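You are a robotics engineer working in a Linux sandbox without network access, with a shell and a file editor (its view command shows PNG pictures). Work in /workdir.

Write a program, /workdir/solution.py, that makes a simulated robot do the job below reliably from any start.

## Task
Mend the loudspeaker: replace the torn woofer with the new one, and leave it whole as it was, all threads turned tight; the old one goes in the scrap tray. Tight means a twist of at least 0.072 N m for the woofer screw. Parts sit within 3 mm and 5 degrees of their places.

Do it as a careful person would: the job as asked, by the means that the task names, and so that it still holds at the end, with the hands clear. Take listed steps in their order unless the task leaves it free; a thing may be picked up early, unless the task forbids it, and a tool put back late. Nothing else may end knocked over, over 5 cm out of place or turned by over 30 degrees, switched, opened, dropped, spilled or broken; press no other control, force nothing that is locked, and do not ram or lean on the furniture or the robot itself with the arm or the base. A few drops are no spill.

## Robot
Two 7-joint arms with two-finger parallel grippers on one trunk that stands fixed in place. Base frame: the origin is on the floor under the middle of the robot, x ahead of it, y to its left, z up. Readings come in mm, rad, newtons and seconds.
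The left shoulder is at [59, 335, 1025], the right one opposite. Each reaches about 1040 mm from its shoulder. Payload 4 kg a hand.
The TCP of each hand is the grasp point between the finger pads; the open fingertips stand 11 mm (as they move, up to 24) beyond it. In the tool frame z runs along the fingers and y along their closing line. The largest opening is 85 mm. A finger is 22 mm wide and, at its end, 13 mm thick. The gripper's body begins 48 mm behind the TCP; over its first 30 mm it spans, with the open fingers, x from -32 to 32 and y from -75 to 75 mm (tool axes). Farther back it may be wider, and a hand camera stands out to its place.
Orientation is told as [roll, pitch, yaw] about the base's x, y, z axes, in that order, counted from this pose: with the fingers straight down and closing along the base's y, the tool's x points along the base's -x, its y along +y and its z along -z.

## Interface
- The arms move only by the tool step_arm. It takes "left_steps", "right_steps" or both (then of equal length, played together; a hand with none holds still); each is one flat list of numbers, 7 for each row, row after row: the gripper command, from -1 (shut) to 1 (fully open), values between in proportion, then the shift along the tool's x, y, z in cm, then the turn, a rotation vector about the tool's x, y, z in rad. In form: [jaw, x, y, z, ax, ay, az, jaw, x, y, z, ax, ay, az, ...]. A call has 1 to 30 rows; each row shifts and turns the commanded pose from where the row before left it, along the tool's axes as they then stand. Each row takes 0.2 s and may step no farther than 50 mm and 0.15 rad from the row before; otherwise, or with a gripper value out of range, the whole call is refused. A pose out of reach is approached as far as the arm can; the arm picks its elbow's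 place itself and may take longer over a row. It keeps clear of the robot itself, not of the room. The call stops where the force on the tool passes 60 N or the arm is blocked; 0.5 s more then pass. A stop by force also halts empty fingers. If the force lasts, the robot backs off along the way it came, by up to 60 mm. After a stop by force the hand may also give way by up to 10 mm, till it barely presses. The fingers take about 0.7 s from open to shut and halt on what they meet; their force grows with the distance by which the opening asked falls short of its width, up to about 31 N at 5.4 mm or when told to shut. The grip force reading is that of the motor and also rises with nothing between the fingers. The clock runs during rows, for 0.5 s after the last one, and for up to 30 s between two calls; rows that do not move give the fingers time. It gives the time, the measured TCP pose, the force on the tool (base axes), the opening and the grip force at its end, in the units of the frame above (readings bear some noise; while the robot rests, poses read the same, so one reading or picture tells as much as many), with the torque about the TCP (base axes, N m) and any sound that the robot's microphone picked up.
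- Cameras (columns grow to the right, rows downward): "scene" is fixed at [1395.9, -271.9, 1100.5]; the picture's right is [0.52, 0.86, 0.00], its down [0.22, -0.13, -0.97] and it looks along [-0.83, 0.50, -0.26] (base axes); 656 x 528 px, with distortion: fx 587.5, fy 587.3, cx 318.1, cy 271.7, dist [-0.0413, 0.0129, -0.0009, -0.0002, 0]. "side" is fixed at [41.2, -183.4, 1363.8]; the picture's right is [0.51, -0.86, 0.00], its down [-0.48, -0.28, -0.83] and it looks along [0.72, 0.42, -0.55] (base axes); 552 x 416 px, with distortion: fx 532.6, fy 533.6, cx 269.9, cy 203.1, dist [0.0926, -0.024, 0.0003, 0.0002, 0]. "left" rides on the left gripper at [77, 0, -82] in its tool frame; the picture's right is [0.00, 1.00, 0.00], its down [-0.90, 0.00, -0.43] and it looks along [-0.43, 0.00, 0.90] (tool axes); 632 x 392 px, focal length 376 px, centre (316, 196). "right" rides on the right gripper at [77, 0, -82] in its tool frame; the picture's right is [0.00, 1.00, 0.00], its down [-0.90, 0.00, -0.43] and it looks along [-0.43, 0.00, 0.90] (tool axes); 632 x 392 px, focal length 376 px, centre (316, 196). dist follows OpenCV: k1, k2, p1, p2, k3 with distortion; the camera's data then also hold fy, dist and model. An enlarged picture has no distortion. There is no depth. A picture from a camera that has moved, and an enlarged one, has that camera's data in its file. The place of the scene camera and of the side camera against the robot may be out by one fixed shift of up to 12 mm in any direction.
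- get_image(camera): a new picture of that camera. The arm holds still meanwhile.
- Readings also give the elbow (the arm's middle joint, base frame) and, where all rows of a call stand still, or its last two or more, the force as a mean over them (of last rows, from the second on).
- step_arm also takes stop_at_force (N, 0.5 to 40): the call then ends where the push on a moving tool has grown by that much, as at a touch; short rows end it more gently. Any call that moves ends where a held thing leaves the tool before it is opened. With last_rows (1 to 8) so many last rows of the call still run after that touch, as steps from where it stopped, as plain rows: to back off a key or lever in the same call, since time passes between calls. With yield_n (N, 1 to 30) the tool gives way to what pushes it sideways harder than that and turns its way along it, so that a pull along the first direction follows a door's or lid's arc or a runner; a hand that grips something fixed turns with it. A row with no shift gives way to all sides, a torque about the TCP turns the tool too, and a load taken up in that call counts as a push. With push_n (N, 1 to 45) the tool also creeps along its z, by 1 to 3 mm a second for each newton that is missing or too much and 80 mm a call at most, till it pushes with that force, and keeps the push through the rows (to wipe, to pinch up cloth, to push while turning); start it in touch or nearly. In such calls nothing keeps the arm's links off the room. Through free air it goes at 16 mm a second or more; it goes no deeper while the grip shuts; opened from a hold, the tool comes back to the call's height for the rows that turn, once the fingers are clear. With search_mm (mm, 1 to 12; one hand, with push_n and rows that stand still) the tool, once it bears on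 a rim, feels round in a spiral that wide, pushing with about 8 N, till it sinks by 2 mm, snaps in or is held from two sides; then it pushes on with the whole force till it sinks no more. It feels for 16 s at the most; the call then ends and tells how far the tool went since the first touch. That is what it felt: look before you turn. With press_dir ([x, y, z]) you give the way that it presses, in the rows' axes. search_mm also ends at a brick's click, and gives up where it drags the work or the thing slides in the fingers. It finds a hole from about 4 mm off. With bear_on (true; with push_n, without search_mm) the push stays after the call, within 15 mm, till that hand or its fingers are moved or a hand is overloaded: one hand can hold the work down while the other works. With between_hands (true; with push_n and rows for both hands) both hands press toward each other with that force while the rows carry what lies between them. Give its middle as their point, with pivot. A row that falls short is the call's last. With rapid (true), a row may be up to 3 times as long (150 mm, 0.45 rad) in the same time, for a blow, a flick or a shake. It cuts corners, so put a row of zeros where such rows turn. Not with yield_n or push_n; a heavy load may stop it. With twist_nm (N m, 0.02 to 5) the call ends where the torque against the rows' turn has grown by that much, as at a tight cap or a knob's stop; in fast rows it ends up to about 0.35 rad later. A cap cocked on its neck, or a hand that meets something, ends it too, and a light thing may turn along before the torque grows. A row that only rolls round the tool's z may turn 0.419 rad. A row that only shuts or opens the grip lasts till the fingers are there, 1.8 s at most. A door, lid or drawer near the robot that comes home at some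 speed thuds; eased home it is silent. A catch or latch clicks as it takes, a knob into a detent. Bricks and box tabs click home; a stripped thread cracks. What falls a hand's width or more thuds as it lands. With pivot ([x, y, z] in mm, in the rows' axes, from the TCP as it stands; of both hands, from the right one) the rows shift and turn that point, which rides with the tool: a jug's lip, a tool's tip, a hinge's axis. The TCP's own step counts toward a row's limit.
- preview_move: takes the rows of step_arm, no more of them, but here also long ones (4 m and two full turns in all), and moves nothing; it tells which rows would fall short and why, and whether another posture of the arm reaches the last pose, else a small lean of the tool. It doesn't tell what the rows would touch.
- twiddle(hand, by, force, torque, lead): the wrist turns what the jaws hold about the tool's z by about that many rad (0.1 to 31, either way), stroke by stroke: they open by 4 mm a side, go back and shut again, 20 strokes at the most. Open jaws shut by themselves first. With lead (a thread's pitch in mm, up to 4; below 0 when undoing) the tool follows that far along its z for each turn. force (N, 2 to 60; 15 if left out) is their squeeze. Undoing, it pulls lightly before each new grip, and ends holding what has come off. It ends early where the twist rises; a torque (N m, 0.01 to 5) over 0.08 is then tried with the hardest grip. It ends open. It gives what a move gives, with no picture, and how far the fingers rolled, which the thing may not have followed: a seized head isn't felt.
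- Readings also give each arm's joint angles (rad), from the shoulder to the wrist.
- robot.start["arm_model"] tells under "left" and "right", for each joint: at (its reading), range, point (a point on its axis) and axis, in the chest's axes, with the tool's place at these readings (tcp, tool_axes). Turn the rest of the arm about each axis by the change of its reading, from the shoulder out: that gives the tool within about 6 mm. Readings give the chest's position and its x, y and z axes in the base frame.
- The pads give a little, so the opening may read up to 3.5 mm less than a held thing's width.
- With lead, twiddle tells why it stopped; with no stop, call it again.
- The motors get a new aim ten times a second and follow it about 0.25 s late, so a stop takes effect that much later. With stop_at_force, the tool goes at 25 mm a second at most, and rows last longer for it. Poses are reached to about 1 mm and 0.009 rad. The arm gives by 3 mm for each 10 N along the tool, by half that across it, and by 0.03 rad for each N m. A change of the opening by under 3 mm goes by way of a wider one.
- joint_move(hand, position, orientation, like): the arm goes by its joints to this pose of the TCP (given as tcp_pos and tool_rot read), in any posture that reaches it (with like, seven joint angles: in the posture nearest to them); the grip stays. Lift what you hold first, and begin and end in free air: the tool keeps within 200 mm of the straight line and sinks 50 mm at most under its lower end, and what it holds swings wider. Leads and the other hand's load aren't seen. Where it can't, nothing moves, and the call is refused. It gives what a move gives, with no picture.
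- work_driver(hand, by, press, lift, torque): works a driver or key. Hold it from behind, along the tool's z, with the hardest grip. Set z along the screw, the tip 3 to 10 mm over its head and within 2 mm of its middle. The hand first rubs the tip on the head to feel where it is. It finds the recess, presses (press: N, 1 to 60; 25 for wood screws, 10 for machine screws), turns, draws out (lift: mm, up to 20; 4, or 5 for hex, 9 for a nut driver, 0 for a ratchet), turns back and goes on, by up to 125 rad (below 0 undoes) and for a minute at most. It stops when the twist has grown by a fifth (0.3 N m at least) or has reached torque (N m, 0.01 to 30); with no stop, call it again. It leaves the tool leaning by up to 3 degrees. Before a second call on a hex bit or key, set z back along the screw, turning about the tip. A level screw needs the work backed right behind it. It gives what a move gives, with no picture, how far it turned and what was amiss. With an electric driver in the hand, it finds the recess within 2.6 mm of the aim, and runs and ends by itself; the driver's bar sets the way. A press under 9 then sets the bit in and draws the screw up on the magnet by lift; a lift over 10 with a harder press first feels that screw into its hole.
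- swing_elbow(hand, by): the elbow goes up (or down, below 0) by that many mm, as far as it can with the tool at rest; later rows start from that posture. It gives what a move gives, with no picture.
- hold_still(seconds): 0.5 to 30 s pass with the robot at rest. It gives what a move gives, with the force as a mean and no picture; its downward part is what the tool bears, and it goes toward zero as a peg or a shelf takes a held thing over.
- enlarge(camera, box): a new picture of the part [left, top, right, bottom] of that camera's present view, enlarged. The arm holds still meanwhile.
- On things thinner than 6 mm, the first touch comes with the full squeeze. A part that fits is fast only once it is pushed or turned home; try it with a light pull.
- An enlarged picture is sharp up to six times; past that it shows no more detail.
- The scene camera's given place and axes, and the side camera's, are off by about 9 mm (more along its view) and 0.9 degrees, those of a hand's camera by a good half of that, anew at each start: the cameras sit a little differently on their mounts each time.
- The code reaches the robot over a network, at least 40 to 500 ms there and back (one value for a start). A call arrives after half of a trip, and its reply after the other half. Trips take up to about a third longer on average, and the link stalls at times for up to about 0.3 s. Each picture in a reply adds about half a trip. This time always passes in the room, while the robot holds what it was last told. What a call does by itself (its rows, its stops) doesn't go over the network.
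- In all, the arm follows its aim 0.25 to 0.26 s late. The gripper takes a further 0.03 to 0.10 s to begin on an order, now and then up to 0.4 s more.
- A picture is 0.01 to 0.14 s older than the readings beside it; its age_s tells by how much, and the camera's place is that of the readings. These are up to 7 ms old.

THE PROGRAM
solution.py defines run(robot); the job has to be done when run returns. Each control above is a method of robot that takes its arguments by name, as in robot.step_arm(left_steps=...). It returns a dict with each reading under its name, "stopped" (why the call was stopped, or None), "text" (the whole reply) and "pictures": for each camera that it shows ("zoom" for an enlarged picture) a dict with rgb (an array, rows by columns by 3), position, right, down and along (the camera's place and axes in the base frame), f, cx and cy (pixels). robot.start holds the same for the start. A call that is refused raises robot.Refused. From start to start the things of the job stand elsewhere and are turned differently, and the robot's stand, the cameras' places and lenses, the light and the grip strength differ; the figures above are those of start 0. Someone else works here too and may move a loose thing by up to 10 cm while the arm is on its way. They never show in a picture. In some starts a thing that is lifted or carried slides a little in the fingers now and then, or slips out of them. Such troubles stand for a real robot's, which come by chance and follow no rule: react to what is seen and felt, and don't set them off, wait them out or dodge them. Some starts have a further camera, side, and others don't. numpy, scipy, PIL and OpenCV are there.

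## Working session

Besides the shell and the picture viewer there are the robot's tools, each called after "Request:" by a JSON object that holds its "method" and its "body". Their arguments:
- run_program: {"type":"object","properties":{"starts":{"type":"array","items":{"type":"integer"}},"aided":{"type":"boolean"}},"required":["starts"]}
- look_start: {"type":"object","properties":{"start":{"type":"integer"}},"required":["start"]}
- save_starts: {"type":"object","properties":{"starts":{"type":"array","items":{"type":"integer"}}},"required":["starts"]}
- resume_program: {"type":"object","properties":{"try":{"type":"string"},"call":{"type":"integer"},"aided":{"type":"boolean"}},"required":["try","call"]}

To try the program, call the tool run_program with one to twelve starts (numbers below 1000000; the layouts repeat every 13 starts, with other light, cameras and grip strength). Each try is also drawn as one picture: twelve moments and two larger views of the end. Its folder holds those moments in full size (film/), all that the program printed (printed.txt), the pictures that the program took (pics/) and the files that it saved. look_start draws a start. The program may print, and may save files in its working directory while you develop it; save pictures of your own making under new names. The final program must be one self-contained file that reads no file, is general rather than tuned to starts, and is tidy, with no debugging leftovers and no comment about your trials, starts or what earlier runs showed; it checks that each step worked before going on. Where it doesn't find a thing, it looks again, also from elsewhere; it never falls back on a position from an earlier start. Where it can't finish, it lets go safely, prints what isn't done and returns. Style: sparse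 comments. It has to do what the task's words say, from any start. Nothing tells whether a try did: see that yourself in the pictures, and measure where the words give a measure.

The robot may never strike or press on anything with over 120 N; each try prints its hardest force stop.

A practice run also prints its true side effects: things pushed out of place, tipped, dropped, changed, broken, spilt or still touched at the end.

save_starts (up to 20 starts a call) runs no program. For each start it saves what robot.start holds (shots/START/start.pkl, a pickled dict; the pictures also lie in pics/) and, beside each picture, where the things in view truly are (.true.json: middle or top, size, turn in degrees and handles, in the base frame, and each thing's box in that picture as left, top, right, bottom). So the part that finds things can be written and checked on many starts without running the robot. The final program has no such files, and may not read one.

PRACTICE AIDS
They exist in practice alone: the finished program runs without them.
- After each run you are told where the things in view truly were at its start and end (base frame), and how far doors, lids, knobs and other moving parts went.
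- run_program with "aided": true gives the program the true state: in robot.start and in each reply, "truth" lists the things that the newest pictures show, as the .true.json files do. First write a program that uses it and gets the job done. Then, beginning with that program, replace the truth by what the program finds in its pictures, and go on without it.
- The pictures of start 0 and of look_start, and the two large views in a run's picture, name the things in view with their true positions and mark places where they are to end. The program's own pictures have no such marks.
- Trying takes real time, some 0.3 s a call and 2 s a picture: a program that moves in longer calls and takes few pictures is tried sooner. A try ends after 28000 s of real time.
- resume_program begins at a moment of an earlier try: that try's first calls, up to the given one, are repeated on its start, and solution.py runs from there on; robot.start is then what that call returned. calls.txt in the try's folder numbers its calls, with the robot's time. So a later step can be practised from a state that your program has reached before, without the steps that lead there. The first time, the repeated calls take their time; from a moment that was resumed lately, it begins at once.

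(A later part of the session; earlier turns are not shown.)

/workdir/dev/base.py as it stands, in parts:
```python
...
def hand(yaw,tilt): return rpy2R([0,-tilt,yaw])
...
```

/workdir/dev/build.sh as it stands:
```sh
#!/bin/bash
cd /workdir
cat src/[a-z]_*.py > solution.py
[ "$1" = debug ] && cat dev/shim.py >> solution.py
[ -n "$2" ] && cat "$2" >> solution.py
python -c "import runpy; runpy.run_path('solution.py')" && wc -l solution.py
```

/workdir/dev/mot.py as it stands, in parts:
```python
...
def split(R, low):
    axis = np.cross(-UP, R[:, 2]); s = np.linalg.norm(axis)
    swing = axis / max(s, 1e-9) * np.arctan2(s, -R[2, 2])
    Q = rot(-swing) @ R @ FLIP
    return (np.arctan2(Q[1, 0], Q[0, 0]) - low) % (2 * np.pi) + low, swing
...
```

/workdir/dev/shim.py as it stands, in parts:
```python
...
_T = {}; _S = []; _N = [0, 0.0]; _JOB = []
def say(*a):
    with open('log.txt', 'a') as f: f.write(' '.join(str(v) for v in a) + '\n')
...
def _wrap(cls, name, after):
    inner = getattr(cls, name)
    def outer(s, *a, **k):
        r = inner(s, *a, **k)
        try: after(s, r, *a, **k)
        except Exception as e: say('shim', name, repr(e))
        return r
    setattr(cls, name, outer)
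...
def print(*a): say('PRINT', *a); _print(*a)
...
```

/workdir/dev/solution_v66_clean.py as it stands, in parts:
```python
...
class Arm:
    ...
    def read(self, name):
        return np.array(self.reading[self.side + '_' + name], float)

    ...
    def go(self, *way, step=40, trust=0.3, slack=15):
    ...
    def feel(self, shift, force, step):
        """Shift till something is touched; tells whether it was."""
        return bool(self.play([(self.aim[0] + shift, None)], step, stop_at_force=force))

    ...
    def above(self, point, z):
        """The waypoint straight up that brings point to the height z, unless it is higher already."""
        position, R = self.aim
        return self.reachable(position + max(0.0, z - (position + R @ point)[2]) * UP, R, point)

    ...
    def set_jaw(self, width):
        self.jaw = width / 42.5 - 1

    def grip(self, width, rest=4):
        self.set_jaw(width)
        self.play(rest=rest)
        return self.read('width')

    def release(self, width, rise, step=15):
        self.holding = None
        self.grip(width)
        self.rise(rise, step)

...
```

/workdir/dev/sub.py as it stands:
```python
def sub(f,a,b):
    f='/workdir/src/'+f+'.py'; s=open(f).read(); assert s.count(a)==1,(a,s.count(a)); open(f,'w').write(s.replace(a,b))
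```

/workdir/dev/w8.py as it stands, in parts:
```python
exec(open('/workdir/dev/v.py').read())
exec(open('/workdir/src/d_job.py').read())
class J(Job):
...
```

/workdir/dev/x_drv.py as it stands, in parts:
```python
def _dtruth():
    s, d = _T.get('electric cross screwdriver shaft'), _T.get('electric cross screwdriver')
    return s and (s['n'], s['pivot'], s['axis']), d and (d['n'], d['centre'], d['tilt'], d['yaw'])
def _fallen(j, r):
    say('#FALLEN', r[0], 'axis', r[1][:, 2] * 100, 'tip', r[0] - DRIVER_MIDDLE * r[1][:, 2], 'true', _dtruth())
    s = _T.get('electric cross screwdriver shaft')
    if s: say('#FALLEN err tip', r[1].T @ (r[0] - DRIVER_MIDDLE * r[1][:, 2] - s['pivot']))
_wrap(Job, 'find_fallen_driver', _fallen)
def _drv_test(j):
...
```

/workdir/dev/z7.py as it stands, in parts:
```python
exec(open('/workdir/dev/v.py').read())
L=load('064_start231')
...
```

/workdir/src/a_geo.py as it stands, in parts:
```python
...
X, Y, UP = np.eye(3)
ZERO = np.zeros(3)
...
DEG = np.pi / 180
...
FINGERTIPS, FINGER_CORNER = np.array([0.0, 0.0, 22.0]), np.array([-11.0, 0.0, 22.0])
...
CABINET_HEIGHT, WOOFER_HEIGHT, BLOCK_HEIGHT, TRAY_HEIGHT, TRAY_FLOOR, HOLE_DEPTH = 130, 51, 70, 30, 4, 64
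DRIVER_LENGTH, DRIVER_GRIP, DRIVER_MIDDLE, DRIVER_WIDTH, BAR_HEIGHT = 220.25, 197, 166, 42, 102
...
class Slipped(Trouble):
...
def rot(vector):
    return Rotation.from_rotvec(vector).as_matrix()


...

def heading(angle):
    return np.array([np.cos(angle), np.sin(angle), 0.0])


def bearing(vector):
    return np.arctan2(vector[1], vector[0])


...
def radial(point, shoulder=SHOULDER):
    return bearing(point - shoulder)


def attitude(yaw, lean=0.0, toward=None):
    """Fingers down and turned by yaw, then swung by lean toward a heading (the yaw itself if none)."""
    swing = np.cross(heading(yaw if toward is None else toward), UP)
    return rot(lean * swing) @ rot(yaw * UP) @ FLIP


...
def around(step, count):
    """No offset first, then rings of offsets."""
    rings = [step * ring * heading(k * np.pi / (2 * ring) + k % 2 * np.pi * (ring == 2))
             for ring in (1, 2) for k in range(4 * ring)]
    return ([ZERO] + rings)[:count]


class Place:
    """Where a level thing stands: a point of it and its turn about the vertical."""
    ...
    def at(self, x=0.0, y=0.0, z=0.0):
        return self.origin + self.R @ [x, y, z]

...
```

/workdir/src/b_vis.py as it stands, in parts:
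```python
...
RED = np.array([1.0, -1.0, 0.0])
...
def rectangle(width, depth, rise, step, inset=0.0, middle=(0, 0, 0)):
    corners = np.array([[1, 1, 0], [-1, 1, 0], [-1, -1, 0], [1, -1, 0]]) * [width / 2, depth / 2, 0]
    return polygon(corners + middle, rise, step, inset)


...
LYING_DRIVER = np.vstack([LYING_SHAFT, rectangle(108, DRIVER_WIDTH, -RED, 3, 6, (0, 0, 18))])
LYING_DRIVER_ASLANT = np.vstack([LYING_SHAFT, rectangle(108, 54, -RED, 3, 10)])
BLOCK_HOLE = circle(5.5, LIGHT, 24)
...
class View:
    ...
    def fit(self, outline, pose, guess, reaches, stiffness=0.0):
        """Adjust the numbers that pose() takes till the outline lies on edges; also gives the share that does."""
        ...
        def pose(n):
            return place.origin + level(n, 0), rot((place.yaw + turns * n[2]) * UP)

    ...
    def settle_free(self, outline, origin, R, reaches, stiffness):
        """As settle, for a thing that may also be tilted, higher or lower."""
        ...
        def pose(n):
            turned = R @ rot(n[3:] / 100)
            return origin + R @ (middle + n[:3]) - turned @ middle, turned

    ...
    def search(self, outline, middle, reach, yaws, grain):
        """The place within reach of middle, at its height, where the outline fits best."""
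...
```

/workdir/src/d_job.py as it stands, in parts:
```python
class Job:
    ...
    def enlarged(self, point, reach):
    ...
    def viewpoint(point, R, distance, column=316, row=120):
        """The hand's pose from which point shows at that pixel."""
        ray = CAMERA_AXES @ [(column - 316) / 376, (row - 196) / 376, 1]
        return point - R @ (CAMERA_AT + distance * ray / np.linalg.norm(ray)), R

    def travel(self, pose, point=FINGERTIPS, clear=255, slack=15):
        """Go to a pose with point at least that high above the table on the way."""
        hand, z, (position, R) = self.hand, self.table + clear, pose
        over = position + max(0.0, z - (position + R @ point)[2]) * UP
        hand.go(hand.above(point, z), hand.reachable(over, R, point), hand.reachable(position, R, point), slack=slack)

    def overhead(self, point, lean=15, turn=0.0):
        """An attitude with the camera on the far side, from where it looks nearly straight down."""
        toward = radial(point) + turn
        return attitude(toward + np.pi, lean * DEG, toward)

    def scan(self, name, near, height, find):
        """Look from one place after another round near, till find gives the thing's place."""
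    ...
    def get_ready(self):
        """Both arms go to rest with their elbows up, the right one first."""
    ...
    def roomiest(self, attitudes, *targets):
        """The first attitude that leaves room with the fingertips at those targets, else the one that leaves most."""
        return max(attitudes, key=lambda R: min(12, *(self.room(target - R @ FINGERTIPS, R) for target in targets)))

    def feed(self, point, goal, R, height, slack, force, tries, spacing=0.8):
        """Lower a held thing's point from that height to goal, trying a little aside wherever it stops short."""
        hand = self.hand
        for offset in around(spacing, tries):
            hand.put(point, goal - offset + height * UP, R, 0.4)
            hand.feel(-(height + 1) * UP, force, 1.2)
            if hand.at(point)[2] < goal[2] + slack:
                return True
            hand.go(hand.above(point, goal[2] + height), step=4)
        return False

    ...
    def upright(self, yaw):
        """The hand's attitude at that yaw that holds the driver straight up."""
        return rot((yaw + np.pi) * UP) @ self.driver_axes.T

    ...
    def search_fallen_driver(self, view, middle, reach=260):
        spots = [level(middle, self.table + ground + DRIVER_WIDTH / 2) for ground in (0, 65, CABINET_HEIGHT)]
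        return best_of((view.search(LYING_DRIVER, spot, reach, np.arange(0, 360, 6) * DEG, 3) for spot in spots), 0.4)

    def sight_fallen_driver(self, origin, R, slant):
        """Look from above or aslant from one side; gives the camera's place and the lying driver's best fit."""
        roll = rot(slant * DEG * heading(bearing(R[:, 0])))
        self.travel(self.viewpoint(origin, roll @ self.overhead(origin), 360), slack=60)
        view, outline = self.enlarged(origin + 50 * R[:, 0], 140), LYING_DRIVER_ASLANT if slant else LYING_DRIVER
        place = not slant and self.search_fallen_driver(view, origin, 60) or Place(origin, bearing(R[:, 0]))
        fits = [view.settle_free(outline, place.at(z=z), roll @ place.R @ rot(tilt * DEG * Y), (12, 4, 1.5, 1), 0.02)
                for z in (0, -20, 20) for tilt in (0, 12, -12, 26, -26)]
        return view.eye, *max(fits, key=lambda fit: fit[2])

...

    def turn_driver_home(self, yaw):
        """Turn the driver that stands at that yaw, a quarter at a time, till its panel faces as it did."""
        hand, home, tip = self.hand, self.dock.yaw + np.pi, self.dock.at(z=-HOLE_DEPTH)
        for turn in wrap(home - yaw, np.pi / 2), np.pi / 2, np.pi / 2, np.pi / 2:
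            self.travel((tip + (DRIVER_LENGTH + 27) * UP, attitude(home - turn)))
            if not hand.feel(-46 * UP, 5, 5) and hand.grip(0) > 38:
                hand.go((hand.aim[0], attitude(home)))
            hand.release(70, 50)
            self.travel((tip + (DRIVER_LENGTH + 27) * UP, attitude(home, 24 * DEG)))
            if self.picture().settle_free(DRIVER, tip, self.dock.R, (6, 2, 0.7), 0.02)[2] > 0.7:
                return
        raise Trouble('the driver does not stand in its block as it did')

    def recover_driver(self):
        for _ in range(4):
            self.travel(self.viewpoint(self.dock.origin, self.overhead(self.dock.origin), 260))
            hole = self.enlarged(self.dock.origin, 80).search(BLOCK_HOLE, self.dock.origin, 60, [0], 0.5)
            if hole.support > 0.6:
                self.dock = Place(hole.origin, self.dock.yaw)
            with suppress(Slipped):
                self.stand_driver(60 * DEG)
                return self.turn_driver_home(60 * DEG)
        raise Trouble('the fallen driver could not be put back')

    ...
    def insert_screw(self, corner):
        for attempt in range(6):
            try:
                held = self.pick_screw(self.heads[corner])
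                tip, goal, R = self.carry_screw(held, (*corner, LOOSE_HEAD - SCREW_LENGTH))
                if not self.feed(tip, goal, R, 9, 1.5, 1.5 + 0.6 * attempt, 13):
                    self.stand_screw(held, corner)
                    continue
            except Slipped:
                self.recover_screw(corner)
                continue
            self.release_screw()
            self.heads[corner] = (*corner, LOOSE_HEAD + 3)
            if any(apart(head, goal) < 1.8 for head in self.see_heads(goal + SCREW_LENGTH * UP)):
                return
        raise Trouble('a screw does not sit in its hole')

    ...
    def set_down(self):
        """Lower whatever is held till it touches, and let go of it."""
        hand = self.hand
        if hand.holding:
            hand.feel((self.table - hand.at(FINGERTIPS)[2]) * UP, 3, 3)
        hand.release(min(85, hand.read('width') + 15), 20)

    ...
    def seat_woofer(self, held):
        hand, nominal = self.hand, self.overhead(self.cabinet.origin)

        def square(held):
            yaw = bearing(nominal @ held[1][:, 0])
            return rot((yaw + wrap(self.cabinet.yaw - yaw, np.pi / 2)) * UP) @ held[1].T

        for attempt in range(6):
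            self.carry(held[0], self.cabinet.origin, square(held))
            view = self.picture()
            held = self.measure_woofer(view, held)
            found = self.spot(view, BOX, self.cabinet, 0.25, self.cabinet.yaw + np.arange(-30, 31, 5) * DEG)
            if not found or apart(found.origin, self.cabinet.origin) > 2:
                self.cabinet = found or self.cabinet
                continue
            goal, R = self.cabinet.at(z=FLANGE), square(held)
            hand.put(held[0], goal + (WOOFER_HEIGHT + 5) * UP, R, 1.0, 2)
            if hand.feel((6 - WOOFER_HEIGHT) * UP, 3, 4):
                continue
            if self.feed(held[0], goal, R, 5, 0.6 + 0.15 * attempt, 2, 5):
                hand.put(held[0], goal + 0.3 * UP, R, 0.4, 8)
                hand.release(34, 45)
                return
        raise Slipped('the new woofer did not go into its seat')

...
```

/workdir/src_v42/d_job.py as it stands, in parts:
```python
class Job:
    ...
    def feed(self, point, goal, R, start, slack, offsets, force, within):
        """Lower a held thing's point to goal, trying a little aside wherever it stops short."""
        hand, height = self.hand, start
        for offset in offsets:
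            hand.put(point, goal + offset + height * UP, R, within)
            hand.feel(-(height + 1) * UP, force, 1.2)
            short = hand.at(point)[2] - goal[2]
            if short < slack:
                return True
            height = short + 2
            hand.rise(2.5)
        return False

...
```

```bash
cd /workdir; python - <<'E'
exec(open('/workdir/dev/sub.py').read())
s=open('src/d_job.py').read()
a=s.index('    def sight_fallen_driver'); b=s.index('    def turn_driver_home')
new='''    def sight_fallen_driver(self, place, slant):
        """Look from above or aslant from one side; gives the camera's place and the lying driver's best fit."""
        roll, middle = rot(slant * DEG * place.R[:, 0]), place.at(55)
        self.travel(self.viewpoint(middle, roll @ self.overhead(middle, 20), 360, row=150), slack=60)
        view, outline = self.enlarged(middle, 140), LYING_DRIVER_ASLANT if slant else LYING_DRIVER
        place = not slant and self.search_fallen_driver(view, place.origin, 60) or place
        fits = [view.settle_free(outline, place.at(z=z), roll @ place.R @ rot(tilt * DEG * Y), (12, 4, 1.5, 1), 0.02)
                for z in (0, -20, 20) for tilt in (0, 12, -12, 26, -26)]
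        return view.eye, *max(fits, key=lambda fit: fit[2])

    def find_fallen_driver(self):
        """The driver's middle and its direction from tip to top; two views each give a plane that it lies in."""
        place = self.scan('the electric driver', (460, 90), DRIVER_WIDTH, self.search_fallen_driver)
        eye, origin, R, support = self.sight_fallen_driver(place, 0)
        sights = [self.sight_fallen_driver(Place(origin, bearing(R[:, 0])), slant) for slant in (27, -27)]
        other_eye, other_origin, Q, other_support = max(sights, key=lambda sight: sight[3])
        if min(support, other_support) < 0.45:
            raise Slipped('the fallen driver cannot be made out')
        normal, rays = np.cross(other_origin - other_eye, Q[:, 0]), origin - eye + [ZERO, 100 * R[:, 0]]
        middle, shaft = (eye + ray * ((other_eye - eye) @ normal) / (ray @ normal) for ray in rays)
        return middle, unit(middle - shaft)

    def stand_driver(self, yaw):
        """Grip the fallen driver's sides and bring it into its hole, with the hand pointing toward that yaw."""
        hand, (middle, along) = self.hand, self.find_fallen_driver()
        toward, pitch, target = bearing(-along), np.arcsin(along[2]), middle - 2 * UP
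        R = self.roomiest([rot(roll * DEG * along) @ attitude(toward + turn, lean * DEG + pitch, toward)
                           for roll in (0, 15, -15) for lean in (30, 15, 0) for turn in (0, np.pi)],
                          *(target + side * heading(toward + np.pi / 2) for side in (15, -15)))
        hand.set_jaw(58)
        self.travel((target - R @ FINGERTIPS - 50 * R[:, 2], R))
        hand.feel(50 * R[:, 2], 5, 4)
        if np.linalg.norm(hand.at(FINGERTIPS) - target) > 9 or not 38 < hand.grip(0) < 53:
            hand.release(62, 40)
            raise Slipped('the fallen driver could not be gripped')
        hand.holding = 'fallen driver'
        position, R = hand.pose()
        axis = unit(R.T @ along * [1, 0, 1])
        across = Y * np.sign(axis[0])
        self.tip = R.T @ (middle - DRIVER_MIDDLE * along - position) * [1, 0, 1]
        self.driver_axes = np.array([np.cross(across, axis), across, axis]).T
        hand.go(hand.above(ZERO, self.table + 330), step=20)
        self.travel((self.dock.at(z=30) - self.upright(yaw) @ self.tip, self.upright(yaw)), self.tip, 200)
        offsets = [step * heading(yaw) for step in (0, 4, -4, 8, -8, 12, -12, 16, -16)] + around(4, 5)[1:]
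        if not self.feed(self.tip, self.dock.at(z=-20), self.upright(yaw), 27, 5, 6, offsets):
            self.travel((position + 20 * UP, R), ZERO, 380)
            self.set_down()
            raise Slipped('the fallen driver did not go into its block')
        hand.feel((19 - HOLE_DEPTH) * UP, 6, 3)
        hand.release(70, 90)

'''
open('src/d_job.py','w').write(s[:a]+new+s[b:])
sub('d_job','def feed(self, point, goal, R, height, slack, force, tries, spacing=0.8):','def feed(self, point, goal, R, height, slack, force, offsets):')
sub('d_job','for offset in around(spacing, tries):','for offset in offsets:')
sub('d_job','1.5 + 0.6 * attempt, 13)','1.5 + 0.6 * attempt, around(0.8, 13))')
sub('d_job','0.6 + 0.15 * attempt, 2, 5)','0.6 + 0.15 * attempt, 2, around(0.8, 5))')
sub('d_job','''        for _ in range(4):
            self.travel(self.viewpoint(self.dock.origin, self.overhead(self.dock.origin), 260))
''','''        for _ in range(4):
            self.get_ready()
            self.travel(self.viewpoint(self.dock.origin, attitude(radial(self.dock.origin) + 0.5), 260))
''')
sub('d_job','''                self.stand_driver(60 * DEG)
''','''                self.stand_driver(60 * DEG)
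                self.get_ready()
''')
sub('b_vis','rectangle(108, 54, -RED, 3, 10)','rectangle(108, 53, -RED, 3, 10)')
sub('a_geo','def heading(angle):','''def unit(vector):
    return vector / np.linalg.norm(vector)


def heading(angle):''')
s=open('dev/x_drv.py').read()
a=s.index('def _fallen'); b=s.index("_wrap(Job, 'find_fallen_driver'")
s=s[:a]+'''def _fallen(j, r):
    say('#FALLEN', r[0], 'axis', r[1] * 100, 'tip', r[0] - DRIVER_MIDDLE * r[1], 'true', _dtruth())
    s = _T.get('electric cross screwdriver shaft'); y = unit(np.cross(r[1], UP)); A = np.array([np.cross(y, r[1]), y, r[1]])
    if s: say('#FALLEN err tip', A @ (r[0] - DRIVER_MIDDLE * r[1] - s['pivot']))
'''+s[b:]
open('dev/x_drv.py','w').write(s)
# sign check of the in-hand axes
exec(open('/workdir/dev/v.py').read())
along=unit(np.array([0.3,0.8,0.3])); toward=bearing(-along)
for turn in (0,np.pi):
    R=attitude(toward+turn,30*DEG+np.arcsin(along[2]),toward); axis=unit(R.T@along*[1,0,1]); across=Y*np.sign(axis[0])
    A=np.array([np.cross(across,axis),across,axis]).T
    print('angle tool z to -along',np.degrees(np.arccos(R[:,2]@-along)),'x in room',R@A[:,0], (rot((60*DEG+np.pi)*UP)@A.T)[:,2])
E
```

```text
angle tool z to -along 21.305260078128924 x in room [-0.12 -0.31  0.94] [ 0.18  0.31 -0.93]
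angle tool z to -along 21.305260078128924 x in room [-0.12 -0.31  0.94] [ 0.18  0.31 -0.93]
```

```bash
cd /workdir; python - <<'E'
exec(open('/workdir/dev/sub.py').read())
sub('d_job','lean * DEG + pitch, toward)','lean * DEG - pitch, toward)')
E
dev/build.sh debug dev/x_drv.py; awk 'length>120' src/*.py
cat > dev/drv.py <<'E'
import sys,re,glob
for f in sorted(glob.glob('/workdir/runs/%s_start*/log.txt'%sys.argv[1])):
    out=[];sups=[];pokes=0
    for l in open(f):
        l=re.sub(r' +',' ',l.strip())
        if 'free LYING' in l: sups.append(float(l.split()[-1])); continue
        if sups: out.append('v%.2f'%max(sups)); sups=[]
        if l.startswith('#PLAN'): out.append('\n  DROP')
        if l.startswith('#FALLEN err'): out.append('err'+l[15:])
        if re.search(r'stand_driver/feed l 2\d',l): pokes+=1
        if l.startswith('# feed'): out.append(l[2:11]+'(%d)'%pokes); pokes=0
        if l.startswith('#RESULT'): out.append(l[:60])
        if 'TOUCH' in l and 'stand_driver l' in l: out.append('T')
        if 'stand_driver l 4 ' in l: out.append('w'+l.split(' w ')[1].split()[0])
        if 'turn_driver_home' in l and 'get_image' in l: out.append('q')
        if 'leant' in l or 'force on the tool' in l or 'blocked' in l and l[0]!='#' and l[0]!='P': out.append('!!'+l[:40])
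    print(f.split('/')[-2],' '.join(out)[:700])
E
```

```text
1530 solution.py
```

Request:
{"method": "run_program", "body": {"starts": [301,302,303,304,306,307,308,309], "aided": true}}

```text
start 301: the program ran to its end; ended at 295 s after 119 calls; force stops 0; side effects: none; picture: runs/070_start301/film.png
truly, at the start (base frame, mm): spare loudspeaker middle [627.0, 62.0, 806.0], turned 3.0 degrees; new woofer middle [450.0, 13.0, 773.0], turned 150.0 degrees; woofer screw middle [593.0, -19.0, 867.0], turned 3.0 degrees; woofer screw middle [589.0, 59.0, 867.0], turned 3.0 degrees; woofer screw middle [671.0, -15.0, 867.0], turned 3.0 degrees; woofer screw middle [666.0, 63.0, 867.0], turned 3.0 degrees; torn woofer middle [630.0, 22.0, 853.0], turned 3.0 degrees; scrap tray top [835.0, 25.0, 744.0], turned 0.0 degrees; electric cross screwdriver middle [353.0, 166.0, 899.0], turned 34.0 degrees; cross screwdriver middle [423.0, 211.0, 841.0], turned 34.0 degrees; way bar (green end pushed in: it drives in; red: o middle [350.0, 169.0, 848.0], slid to -5.0 (shut -5.0, open 5.0); electric cross screwdriver shaft middle [353.0, 165.0, 795.0], turned to -0.0 degrees (shut 0.0, open 360.0); tool block middle [388.0, 188.0, 775.0], turned 34.0 degrees
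truly, at the end (base frame, mm): spare loudspeaker middle [628.0, 62.0, 806.0], turned 3.0 degrees; new woofer middle [443.0, 11.0, 773.0], turned 105.0 degrees; woofer screw middle [593.0, -19.0, 867.0], turned 3.0 degrees; woofer screw middle [589.0, 58.0, 867.0], turned 3.0 degrees; woofer screw middle [671.0, -15.0, 867.0], turned 3.0 degrees; woofer screw middle [667.0, 63.0, 867.0], turned 3.0 degrees; torn woofer middle [630.0, 22.0, 853.0], turned 3.0 degrees; scrap tray top [835.0, 25.0, 744.0], turned 0.0 degrees; cross screwdriver middle [414.0, 227.0, 841.0], turned 40.0 degrees; electric cross screwdriver middle [513.0, 29.0, 761.0], turned 95.0 degrees; way bar (green end pushed in: it drives in; red: o middle [518.0, -22.0, 761.0], slid to -5.0 (shut -5.0, open 5.0); tool block middle [382.0, 198.0, 775.0], turned 39.0 degrees; electric cross screwdriver shaft middle [533.0, -73.0, 761.0], turned to 0.2 degrees (shut 0.0, open 360.0)
truly, parts that move: way bar (green end pushed in: it drives in; red: o slides from -5 (shut) to 5 (open) mm: -5 at the start, -5 to -5 on the way, -5 at the end; electric cross screwdriver shaft turns from 0 (shut) to 360 (open) degrees: -0 at the start, -0 to 0.2 on the way, 0.2 at the end
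stopped: the fallen driver could not be put back. Not done:  drv test, put back driver, take out screws, scrap old woofer, fit new woofer, put in screws, tighten screws, put back driver

start 302: the program ran to its end; ended at 736 s after 281 calls; force stops 0; side effects: speaker tools power on the floor; picture: runs/070_start302/film.png
truly, at the start (base frame, mm): spare loudspeaker middle [682.0, 142.0, 806.0], turned 0.0 degrees; new woofer middle [503.0, 65.0, 773.0], turned -152.0 degrees; woofer screw middle [643.0, 63.0, 867.0], turned 0.0 degrees; woofer screw middle [643.0, 141.0, 867.0], turned 0.0 degrees; woofer screw middle [721.0, 63.0, 867.0], turned 0.0 degrees; woofer screw middle [721.0, 141.0, 867.0], turned 0.0 degrees; torn woofer middle [682.0, 102.0, 853.0], turned 0.0 degrees; scrap tray top [885.0, 75.0, 744.0], turned 0.0 degrees; electric cross screwdriver middle [439.0, 231.0, 899.0], turned 22.0 degrees; cross screwdriver middle [517.0, 261.0, 841.0], turned 22.0 degrees; way bar (green end pushed in: it drives in; red: o middle [437.0, 236.0, 848.0], slid to -5.0 (shut -5.0, open 5.0); electric cross screwdriver shaft middle [439.0, 231.0, 795.0], turned to -0.0 degrees (shut 0.0, open 360.0); tool block middle [479.0, 246.0, 775.0], turned 22.0 degrees
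truly, at the end (base frame, mm): spare loudspeaker middle [682.0, 142.0, 806.0], turned 0.0 degrees; new woofer middle [526.0, 25.0, 781.0], turned -159.0 degrees; woofer screw middle [643.0, 63.0, 867.0], turned 0.0 degrees; woofer screw middle [643.0, 141.0, 867.0], turned 0.0 degrees; woofer screw middle [721.0, 63.0, 867.0], turned 0.0 degrees; woofer screw middle [721.0, 141.0, 867.0], turned 0.0 degrees; torn woofer middle [682.0, 102.0, 853.0], turned 0.0 degrees; scrap tray top [885.0, 75.0, 744.0], turned 0.0 degrees
truly, parts that move: way bar (green end pushed in: it drives in; red: o slides from -5 (shut) to 5 (open) mm: -5 at the start, -5 to -5 on the way, -5 at the end; electric cross screwdriver shaft turns from 0 (shut) to 360 (open) degrees: -0 at the start, -0.1 to 825.4 on the way, 825.3 at the end
stopped: the electric driver is nowhere to be seen. Not done:  drv test, put back driver, take out screws, scrap old woofer, fit new woofer, put in screws, tighten screws, put back driver

start 303: the program ran to its end; ended at 468 s after 191 calls; force stops 0; side effects: none; picture: runs/070_start303/film.png
truly, at the start (base frame, mm): spare loudspeaker middle [633.0, 41.0, 806.0], turned -10.0 degrees; new woofer middle [409.0, -37.0, 773.0], turned -136.0 degrees; woofer screw middle [581.0, -30.0, 867.0], turned -10.0 degrees; woofer screw middle [594.0, 47.0, 867.0], turned -10.0 degrees; woofer screw middle [658.0, -43.0, 867.0], turned -10.0 degrees; woofer screw middle [671.0, 34.0, 867.0], turned -10.0 degrees; torn woofer middle [626.0, 2.0, 853.0], turned -10.0 degrees; scrap tray top [835.0, -25.0, 744.0], turned 0.0 degrees; electric cross screwdriver middle [380.0, 166.0, 899.0], turned -2.0 degrees; cross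 screwdriver middle [463.0, 161.0, 841.0], turned -2.0 degrees; way bar (green end pushed in: it drives in; red: o middle [380.0, 170.0, 848.0], slid to -5.0 (shut -5.0, open 5.0); electric cross screwdriver shaft middle [380.0, 165.0, 795.0], turned to -0.0 degrees (shut 0.0, open 360.0); tool block middle [422.0, 163.0, 775.0], turned -2.0 degrees
truly, at the end (base frame, mm): spare loudspeaker middle [633.0, 41.0, 806.0], turned -10.0 degrees; new woofer middle [407.0, -43.0, 773.0], turned -115.0 degrees; woofer screw middle [581.0, -30.0, 867.0], turned -10.0 degrees; woofer screw middle [594.0, 47.0, 867.0], turned -10.0 degrees; woofer screw middle [658.0, -43.0, 867.0], turned -10.0 degrees; woofer screw middle [671.0, 34.0, 867.0], turned -10.0 degrees; torn woofer middle [626.0, 2.0, 853.0], turned -10.0 degrees; scrap tray top [835.0, -25.0, 744.0], turned 0.0 degrees; electric cross screwdriver middle [332.0, 244.0, 761.0], turned 94.0 degrees; way bar (green end pushed in: it drives in; red: o middle [383.0, 248.0, 766.0], slid to 5.0 (shut -5.0, open 5.0); cross screwdriver middle [466.0, 163.0, 841.0], turned -20.0 degrees; electric cross screwdriver shaft middle [436.0, 252.0, 761.0], turned to 94.6 degrees (shut 0.0, open 360.0); tool block middle [421.0, 160.0, 775.0], turned 1.0 degrees
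truly, parts that move: way bar (green end pushed in: it drives in; red: o slides from -5 (shut) to 5 (open) mm: -5 at the start, -5 to 5 on the way, 5 at the end; electric cross screwdriver shaft turns from 0 (shut) to 360 (open) degrees: -0 at the start, -1.5 to 163.8 on the way, 94.6 at the end
stopped: the left arm did not get there: stopped in row 10 (left hand): the arm was blocked (upper arm on something outside); the commanded pose is now the measured one. Not done:  drv test, put back driver, take out screws, scrap old woofer, fit new woofer, put in screws, tighten screws, put back driver

start 304: the program ran to its end; ended at 486 s after 175 calls; force stops 0; side effects: none; picture: runs/070_start304/film.png
truly, at the start (base frame, mm): spare loudspeaker middle [567.0, -24.0, 806.0], turned -2.0 degrees; new woofer middle [325.0, -67.0, 773.0], turned -56.0 degrees; woofer screw middle [526.0, -102.0, 867.0], turned -2.0 degrees; woofer screw middle [528.0, -24.0, 867.0], turned -2.0 degrees; woofer screw middle [604.0, -105.0, 867.0], turned -2.0 degrees; woofer screw middle [606.0, -27.0, 867.0], turned -2.0 degrees; torn woofer middle [566.0, -64.0, 853.0], turned -2.0 degrees; scrap tray top [785.0, -75.0, 744.0], turned 0.0 degrees; electric cross screwdriver middle [302.0, 128.0, 899.0], turned -22.0 degrees; cross screwdriver middle [379.0, 96.0, 841.0], turned -22.0 degrees; way bar (green end pushed in: it drives in; red: o middle [304.0, 133.0, 848.0], slid to -5.0 (shut -5.0, open 5.0); electric cross screwdriver shaft middle [302.0, 128.0, 795.0], turned to -0.0 degrees (shut 0.0, open 360.0); tool block middle [341.0, 112.0, 775.0], turned -22.0 degrees; leaflet middle [692.0, 236.0, 873.0], turned -7.0 degrees
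truly, at the end (base frame, mm): spare loudspeaker middle [568.0, -25.0, 806.0], turned -2.0 degrees; new woofer middle [334.0, -61.0, 781.0], turned -87.0 degrees; woofer screw middle [526.0, -102.0, 867.0], turned -2.0 degrees; woofer screw middle [529.0, -24.0, 867.0], turned -2.0 degrees; woofer screw middle [604.0, -105.0, 867.0], turned -2.0 degrees; woofer screw middle [607.0, -27.0, 867.0], turned -2.0 degrees; torn woofer middle [566.0, -64.0, 853.0], turned -2.0 degrees; scrap tray top [785.0, -75.0, 744.0], turned 0.0 degrees; cross screwdriver middle [378.0, 102.0, 841.0], turned -24.0 degrees; electric cross screwdriver middle [455.0, 37.0, 761.0], turned 68.0 degrees; way bar (green end pushed in: it drives in; red: o middle [447.0, -13.0, 761.0], slid to -5.0 (shut -5.0, open 5.0); tool block middle [340.0, 115.0, 775.0], turned -21.0 degrees; electric cross screwdriver shaft middle [448.0, -67.0, 761.0], turned to 337.3 degrees (shut 0.0, open 360.0); leaflet middle [692.0, 236.0, 873.0], turned -7.0 degrees; screw stand middle [776.0, 64.0, 746.0], turned 0.0 degrees
truly, parts that move: way bar (green end pushed in: it drives in; red: o slides from -5 (shut) to 5 (open) mm: -5 at the start, -5 to -4.8 on the way, -5 at the end; electric cross screwdriver shaft turns from 0 (shut) to 360 (open) degrees: -0 at the start, -0 to 337.3 on the way, 337.3 at the end
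stopped: the fallen driver could not be put back. Not done:  drv test, put back driver, take out screws, scrap old woofer, fit new woofer, put in screws, tighten screws, put back driver

start 306: the program ran to its end; ended at 356 s after 170 calls; force stops 0; side effects: speaker tools power on the floor; picture: runs/070_start306/film.png
truly, at the start (base frame, mm): spare loudspeaker middle [628.0, 111.0, 806.0], turned -5.0 degrees; new woofer middle [397.0, 51.0, 773.0], turned -85.0 degrees; woofer screw middle [583.0, 35.0, 867.0], turned -5.0 degrees; woofer screw middle [589.0, 113.0, 867.0], turned -5.0 degrees; woofer screw middle [660.0, 29.0, 867.0], turned -5.0 degrees; woofer screw middle [667.0, 107.0, 867.0], turned -5.0 degrees; torn woofer middle [625.0, 71.0, 853.0], turned -5.0 degrees; scrap tray top [835.0, 75.0, 744.0], turned 0.0 degrees; electric cross screwdriver middle [362.0, 248.0, 899.0], turned -14.0 degrees; cross screwdriver middle [443.0, 227.0, 841.0], turned -14.0 degrees; way bar (green end pushed in: it drives in; red: o middle [363.0, 252.0, 848.0], slid to -5.0 (shut -5.0, open 5.0); electric cross screwdriver shaft middle [362.0, 247.0, 795.0], turned to -0.0 degrees (shut 0.0, open 360.0); tool block middle [403.0, 237.0, 775.0], turned -14.0 degrees; leaflet middle [762.0, 408.0, 873.0], turned -7.0 degrees
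truly, at the end (base frame, mm): spare loudspeaker middle [628.0, 111.0, 806.0], turned -5.0 degrees; new woofer middle [403.0, 33.0, 773.0], turned -130.0 degrees; woofer screw middle [583.0, 35.0, 867.0], turned -5.0 degrees; woofer screw middle [589.0, 113.0, 867.0], turned -5.0 degrees; woofer screw middle [660.0, 29.0, 867.0], turned -5.0 degrees; woofer screw middle [667.0, 107.0, 867.0], turned -5.0 degrees; torn woofer middle [625.0, 71.0, 853.0], turned -5.0 degrees; scrap tray top [835.0, 75.0, 744.0], turned 0.0 degrees; cross screwdriver middle [445.0, 239.0, 841.0], turned -42.0 degrees; scrap tray middle [835.0, 75.0, 755.0], turned 0.0 degrees; leaflet middle [762.0, 408.0, 873.0], turned -7.0 degrees; screw stand middle [837.0, 228.0, 746.0], turned -7.0 degrees
truly, parts that move: way bar (green end pushed in: it drives in; red: o slides from -5 (shut) to 5 (open) mm: -5 at the start, -5 to -5 on the way, -5 at the end; electric cross screwdriver shaft turns from 0 (shut) to 360 (open) degrees: -0 at the start, -0 to 236.3 on the way, 235.7 at the end
stopped: the left arm did not get there: out of reach. Not done:  drv test, put back driver, take out screws, scrap old woofer, fit new woofer, put in screws, tighten screws, put back driver

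start 307: the program ran to its end; ended at 133 s after 63 calls; force stops 0; side effects: none; picture: runs/070_start307/film.png
truly, at the start (base frame, mm): spare loudspeaker middle [634.0, 77.0, 806.0], turned -10.0 degrees; new woofer middle [408.0, 4.0, 773.0], turned 174.0 degrees; woofer screw middle [583.0, 5.0, 867.0], turned -10.0 degrees; woofer screw middle [596.0, 82.0, 867.0], turned -10.0 degrees; woofer screw middle [660.0, -8.0, 867.0], turned -10.0 degrees; woofer screw middle [673.0, 69.0, 867.0], turned -10.0 degrees; torn woofer middle [628.0, 37.0, 853.0], turned -10.0 degrees; scrap tray top [835.0, 25.0, 744.0], turned 0.0 degrees; electric cross screwdriver middle [376.0, 206.0, 899.0], turned 26.0 degrees; cross screwdriver middle [451.0, 242.0, 841.0], turned 26.0 degrees; way bar (green end pushed in: it drives in; red: o middle [374.0, 210.0, 848.0], slid to -5.0 (shut -5.0, open 5.0); electric cross screwdriver shaft middle [376.0, 205.0, 795.0], turned to -0.0 degrees (shut 0.0, open 360.0); tool block middle [414.0, 224.0, 775.0], turned 26.0 degrees; leaflet middle [759.0, 353.0, 873.0], turned -8.0 degrees
truly, at the end (base frame, mm): spare loudspeaker middle [634.0, 77.0, 806.0], turned -10.0 degrees; new woofer middle [408.0, 4.0, 773.0], turned 174.0 degrees; woofer screw middle [583.0, 5.0, 867.0], turned -10.0 degrees; woofer screw middle [596.0, 82.0, 867.0], turned -10.0 degrees; woofer screw middle [660.0, -8.0, 867.0], turned -10.0 degrees; woofer screw middle [673.0, 69.0, 867.0], turned -10.0 degrees; torn woofer middle [628.0, 37.0, 853.0], turned -10.0 degrees; scrap tray top [835.0, 25.0, 744.0], turned 0.0 degrees; scrap tray middle [835.0, 25.0, 755.0], turned 0.0 degrees; screw stand middle [816.0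, 147.0, 746.0], turned 4.0 degrees; way bar (green end pushed in: it drives in; red: o middle [471.0, 230.0, 844.0], slid to -5.0 (shut -5.0, open 5.0); electric cross screwdriver middle [479.0, 198.0, 805.0], turned -58.0 degrees; electric cross screwdriver shaft middle [472.0, 266.0, 883.0], turned to 0.2 degrees (shut 0.0, open 360.0)
truly, parts that move: way bar (green end pushed in: it drives in; red: o slides from -5 (shut) to 5 (open) mm: -5 at the start, -5 to -5 on the way, -5 at the end; electric cross screwdriver shaft turns from 0 (shut) to 360 (open) degrees: -0 at the start, -0 to 0.2 on the way, 0.2 at the end
stopped: the left arm did not get there: out of reach. Not done:  drv test, put back driver, take out screws, scrap old woofer, fit new woofer, put in screws, tighten screws, put back driver

start 308: the program ran to its end; ended at 431 s after 173 calls; force stops 0; side effects: none; picture: runs/070_start308/film.png
truly, at the start (base frame, mm): spare loudspeaker middle [640.0, 227.0, 806.0], turned -5.0 degrees; new woofer middle [401.0, 87.0, 773.0], turned 69.0 degrees; woofer screw middle [594.0, 151.0, 867.0], turned -5.0 degrees; woofer screw middle [601.0, 229.0, 867.0], turned -5.0 degrees; woofer screw middle [672.0, 144.0, 867.0], turned -5.0 degrees; woofer screw middle [679.0, 222.0, 867.0], turned -5.0 degrees; torn woofer middle [637.0, 187.0, 853.0], turned -5.0 degrees; scrap tray top [835.0, 125.0, 744.0], turned 0.0 degrees; electric cross screwdriver middle [346.0, 206.0, 899.0], turned -1.0 degrees; cross screwdriver middle [429.0, 204.0, 841.0], turned -1.0 degrees; electric cross screwdriver shaft middle [345.0, 205.0, 795.0], turned to -0.0 degrees (shut 0.0, open 360.0); tool block middle [388.0, 204.0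, 775.0], turned -1.0 degrees; leaflet middle [672.0, 508.0, 873.0], turned 11.0 degrees
truly, at the end (base frame, mm): spare loudspeaker middle [640.0, 227.0, 806.0], turned -5.0 degrees; new woofer middle [415.0, 80.0, 773.0], turned 75.0 degrees; woofer screw middle [594.0, 151.0, 867.0], turned -5.0 degrees; woofer screw middle [601.0, 229.0, 867.0], turned -5.0 degrees; woofer screw middle [672.0, 144.0, 867.0], turned -5.0 degrees; woofer screw middle [679.0, 222.0, 867.0], turned -5.0 degrees; torn woofer middle [637.0, 187.0, 853.0], turned -5.0 degrees; scrap tray top [835.0, 125.0, 744.0], turned 0.0 degrees; cross screwdriver middle [427.0, 210.0, 841.0], turned -1.0 degrees; electric cross screwdriver shaft middle [419.0, 84.0, 853.0], turned to 0.5 degrees (shut 0.0, open 360.0); way bar (green end pushed in: it drives in; red: o middle [372.0, 82.0, 828.0], slid to -5.0 (shut -5.0, open 5.0); tool block middle [386.0, 210.0, 775.0], turned -1.0 degrees; electric cross screwdriver middle [333.0, 80.0, 796.0], turned -93.0 degrees
truly, parts that move: electric cross screwdriver shaft turns from 0 (shut) to 360 (open) degrees: -0 at the start, -0 to 0.7 on the way, 0.5 at the end; way bar (green end pushed in: it drives in; red: o slides from -5 (shut) to 5 (open) mm: -5 at the start, -5 to -5 on the way, -5 at the end
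stopped: the fallen driver could not be put back. Not done:  drv test, put back driver, take out screws, scrap old woofer, fit new woofer, put in screws, tighten screws, put back driver

start 309: the program ran to its end; ended at 333 s after 121 calls; force stops 0; side effects: none; picture: runs/070_start309/film.png
truly, at the start (base frame, mm): spare loudspeaker middle [634.0, 25.0, 806.0], turned 10.0 degrees; new woofer middle [376.0, -28.0, 773.0], turned -70.0 degrees; woofer screw middle [610.0, -60.0, 867.0], turned 10.0 degrees; woofer screw middle [596.0, 17.0, 867.0], turned 10.0 degrees; woofer screw middle [687.0, -46.0, 867.0], turned 10.0 degrees; woofer screw middle [673.0, 31.0, 867.0], turned 10.0 degrees; torn woofer middle [641.0, -15.0, 853.0], turned 10.0 degrees; scrap tray top [835.0, -25.0, 744.0], turned 0.0 degrees; electric cross screwdriver middle [379.0, 178.0, 899.0], turned -16.0 degrees; cross screwdriver middle [459.0, 154.0, 841.0], turned -16.0 degrees; way bar (green end pushed in: it drives in; red: o middle [380.0, 183.0, 848.0], slid to -5.0 (shut -5.0, open 5.0); electric cross screwdriver shaft middle [379.0, 178.0, 795.0], turned to -0.0 degrees (shut 0.0, open 360.0); tool block middle [419.0, 166.0, 775.0], turned -16.0 degrees; leaflet middle [760.0, 357.0, 873.0], turned -4.0 degrees; screw stand middle [811.0, 141.0, 746.0], turned 19.0 degrees
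truly, at the end (base frame, mm): spare loudspeaker middle [635.0, 25.0, 806.0], turned 10.0 degrees; new woofer middle [376.0, -28.0, 773.0], turned -70.0 degrees; woofer screw middle [610.0, -60.0, 867.0], turned 11.0 degrees; woofer screw middle [597.0, 17.0, 867.0], turned 12.0 degrees; woofer screw middle [687.0, -46.0, 867.0], turned 14.0 degrees; woofer screw middle [673.0, 31.0, 867.0], turned 12.0 degrees; torn woofer middle [642.0, -15.0, 853.0], turned 10.0 degrees; scrap tray top [835.0, -25.0, 744.0], turned 0.0 degrees; cross screwdriver middle [458.0, 154.0, 841.0], turned -16.0 degrees; electric cross screwdriver middle [521.0, 78.0, 810.0], turned 28.0 degrees; way bar (green end pushed in: it drives in; red: o middle [526.0, 35.0, 784.0], slid to -5.0 (shut -5.0, open 5.0); electric cross screwdriver shaft middle [537.0, -13.0, 763.0], turned to 0.3 degrees (shut 0.0, open 360.0); tool block middle [419.0, 167.0, 775.0], turned -16.0 degrees; screw stand middle [811.0, 141.0, 746.0], turned 19.0 degrees; leaflet middle [760.0, 357.0, 873.0], turned -4.0 degrees; scrap tray middle [835.0, -25.0, 755.0], turned 0.0 degrees
truly, parts that move: way bar (green end pushed in: it drives in; red: o slides from -5 (shut) to 5 (open) mm: -5 at the start, -5 to -5 on the way, -5 at the end; electric cross screwdriver shaft turns from 0 (shut) to 360 (open) degrees: -0 at the start, -0 to 0.3 on the way, 0.3 at the end
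stopped: the fallen driver could not be put back. Not done:  drv test, put back driver, take out screws, scrap old woofer, fit new woofer, put in screws, tighten screws, put back driver
```

```bash
cd /workdir; python dev/drv.py 070
```

```text
070_start301 
  DROP v0.83 v0.54 v0.40 err [ 7.64 -1.69 -0.47] T w62.1 w62.1 v0.83 v0.54 v0.33 err [-0.26 -1.82 0.34] T w62.6 w62.6 v0.85 v0.57 v0.35 err [ 8.38 -1.99 -0.94] T w63.0 w63.0 v0.85 v0.62 v0.32 err [-0.6 -1.81 -0.17] T w61.8 w61.8 #RESULT failed the fallen driver could not be put back ((115
070_start302 
  DROP v0.72 v0.37 v0.47 err [-29.28 -2.29 -21.92] T w61.9 w61.9 v0.98 v0.86 v0.63 err [1.33 0.91 0.25] w44.0 feed True(10) T w70.7 q #RESULT ok 
  DROP v0.83 v0.80 v0.43 err [ 1.47 -1.01 -1.28] w45.5 feed True(11) T w70.4 q #RESULT ok 
  DROP #RESULT failed the electric driver is nowhere to be seen ((2
070_start303 
  DROP v0.96 v0.72 v0.75 err [ 1.08 0.57 -0.23] w47.2 feed True(1) T w70.4 q q #RESULT ok 
  DROP v0.85 v0.78 v0.79 err [-4.55 -1.12 -0.31] w42.6 feed True(3) T w70.8 q q #RESULT ok 
  DROP v0.91 v0.63 !!187 462 recover_driver/stand_driver/find #RESULT failed the left arm did not get there: stopped in ro
070_start304 
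  DROP v0.85 v0.79 v0.68 err [ 1.23 -0.9 -1.13] w57.5 w45.7 feed True(1) T w70.1 q q #RESULT ok 
  DROP v0.85 v0.78 v0.41 err [ 1.88 -1.7 -0.9 ] T w62.2 w62.2 v0.85 v0.76 v0.40 err [ 1.34 -1.67 -0.68] T w62.1 w62.1 v0.85 v0.77 v0.39 err [ 1.22 -1.57 -0.8 ] T w61.8 w61.8 v0.86 v0.78 v0.41 err [ 1.37 -1.71 -0.7 ] T w62.5 w62.5 #RESULT failed the fallen driver could not be put back ((171
070_start306 
  DROP v0.96 v0.86 v0.78 err [ 2.27 -0.16 1.22] w45.2 feed True(10) T w70.8 q q #RESULT ok 
  DROP v0.10 #RESULT failed the left arm did not get there: out of reach 
070_start307 
  DROP v0.32 v0.36 #RESULT failed the left arm did not get there: out of reach 
070_start308 
  DROP v0.81 v0.80 v0.65 err [ 0.55 0.15 -0.57] w42.1 feed True(1) w70.3 q q #RESULT ok 
  DROP v0.69 v0.24 v0.21 v0.68 v0.22 v0.22 v0.73 v0.22 v0.21 v0.74 v0.22 v0.21 #RESULT failed the fallen driver could not be put back ((169
070_start309 
  DROP v0.42 v0.26 v0.34 v0.53 v0.41 v0.53 err [ -0.67 -0.15 -334.24] T w62.1 w62.1 v0.48 v0.53 v0.29 err [-13.3 5.88 -13.95] T w63.2 w62.5 v0.52 v0.73 v0.24 err [ 3.16 -0.78 0.16] T w62.6 w62.6 #RESULT failed the fallen driver could not be put back ((117
```

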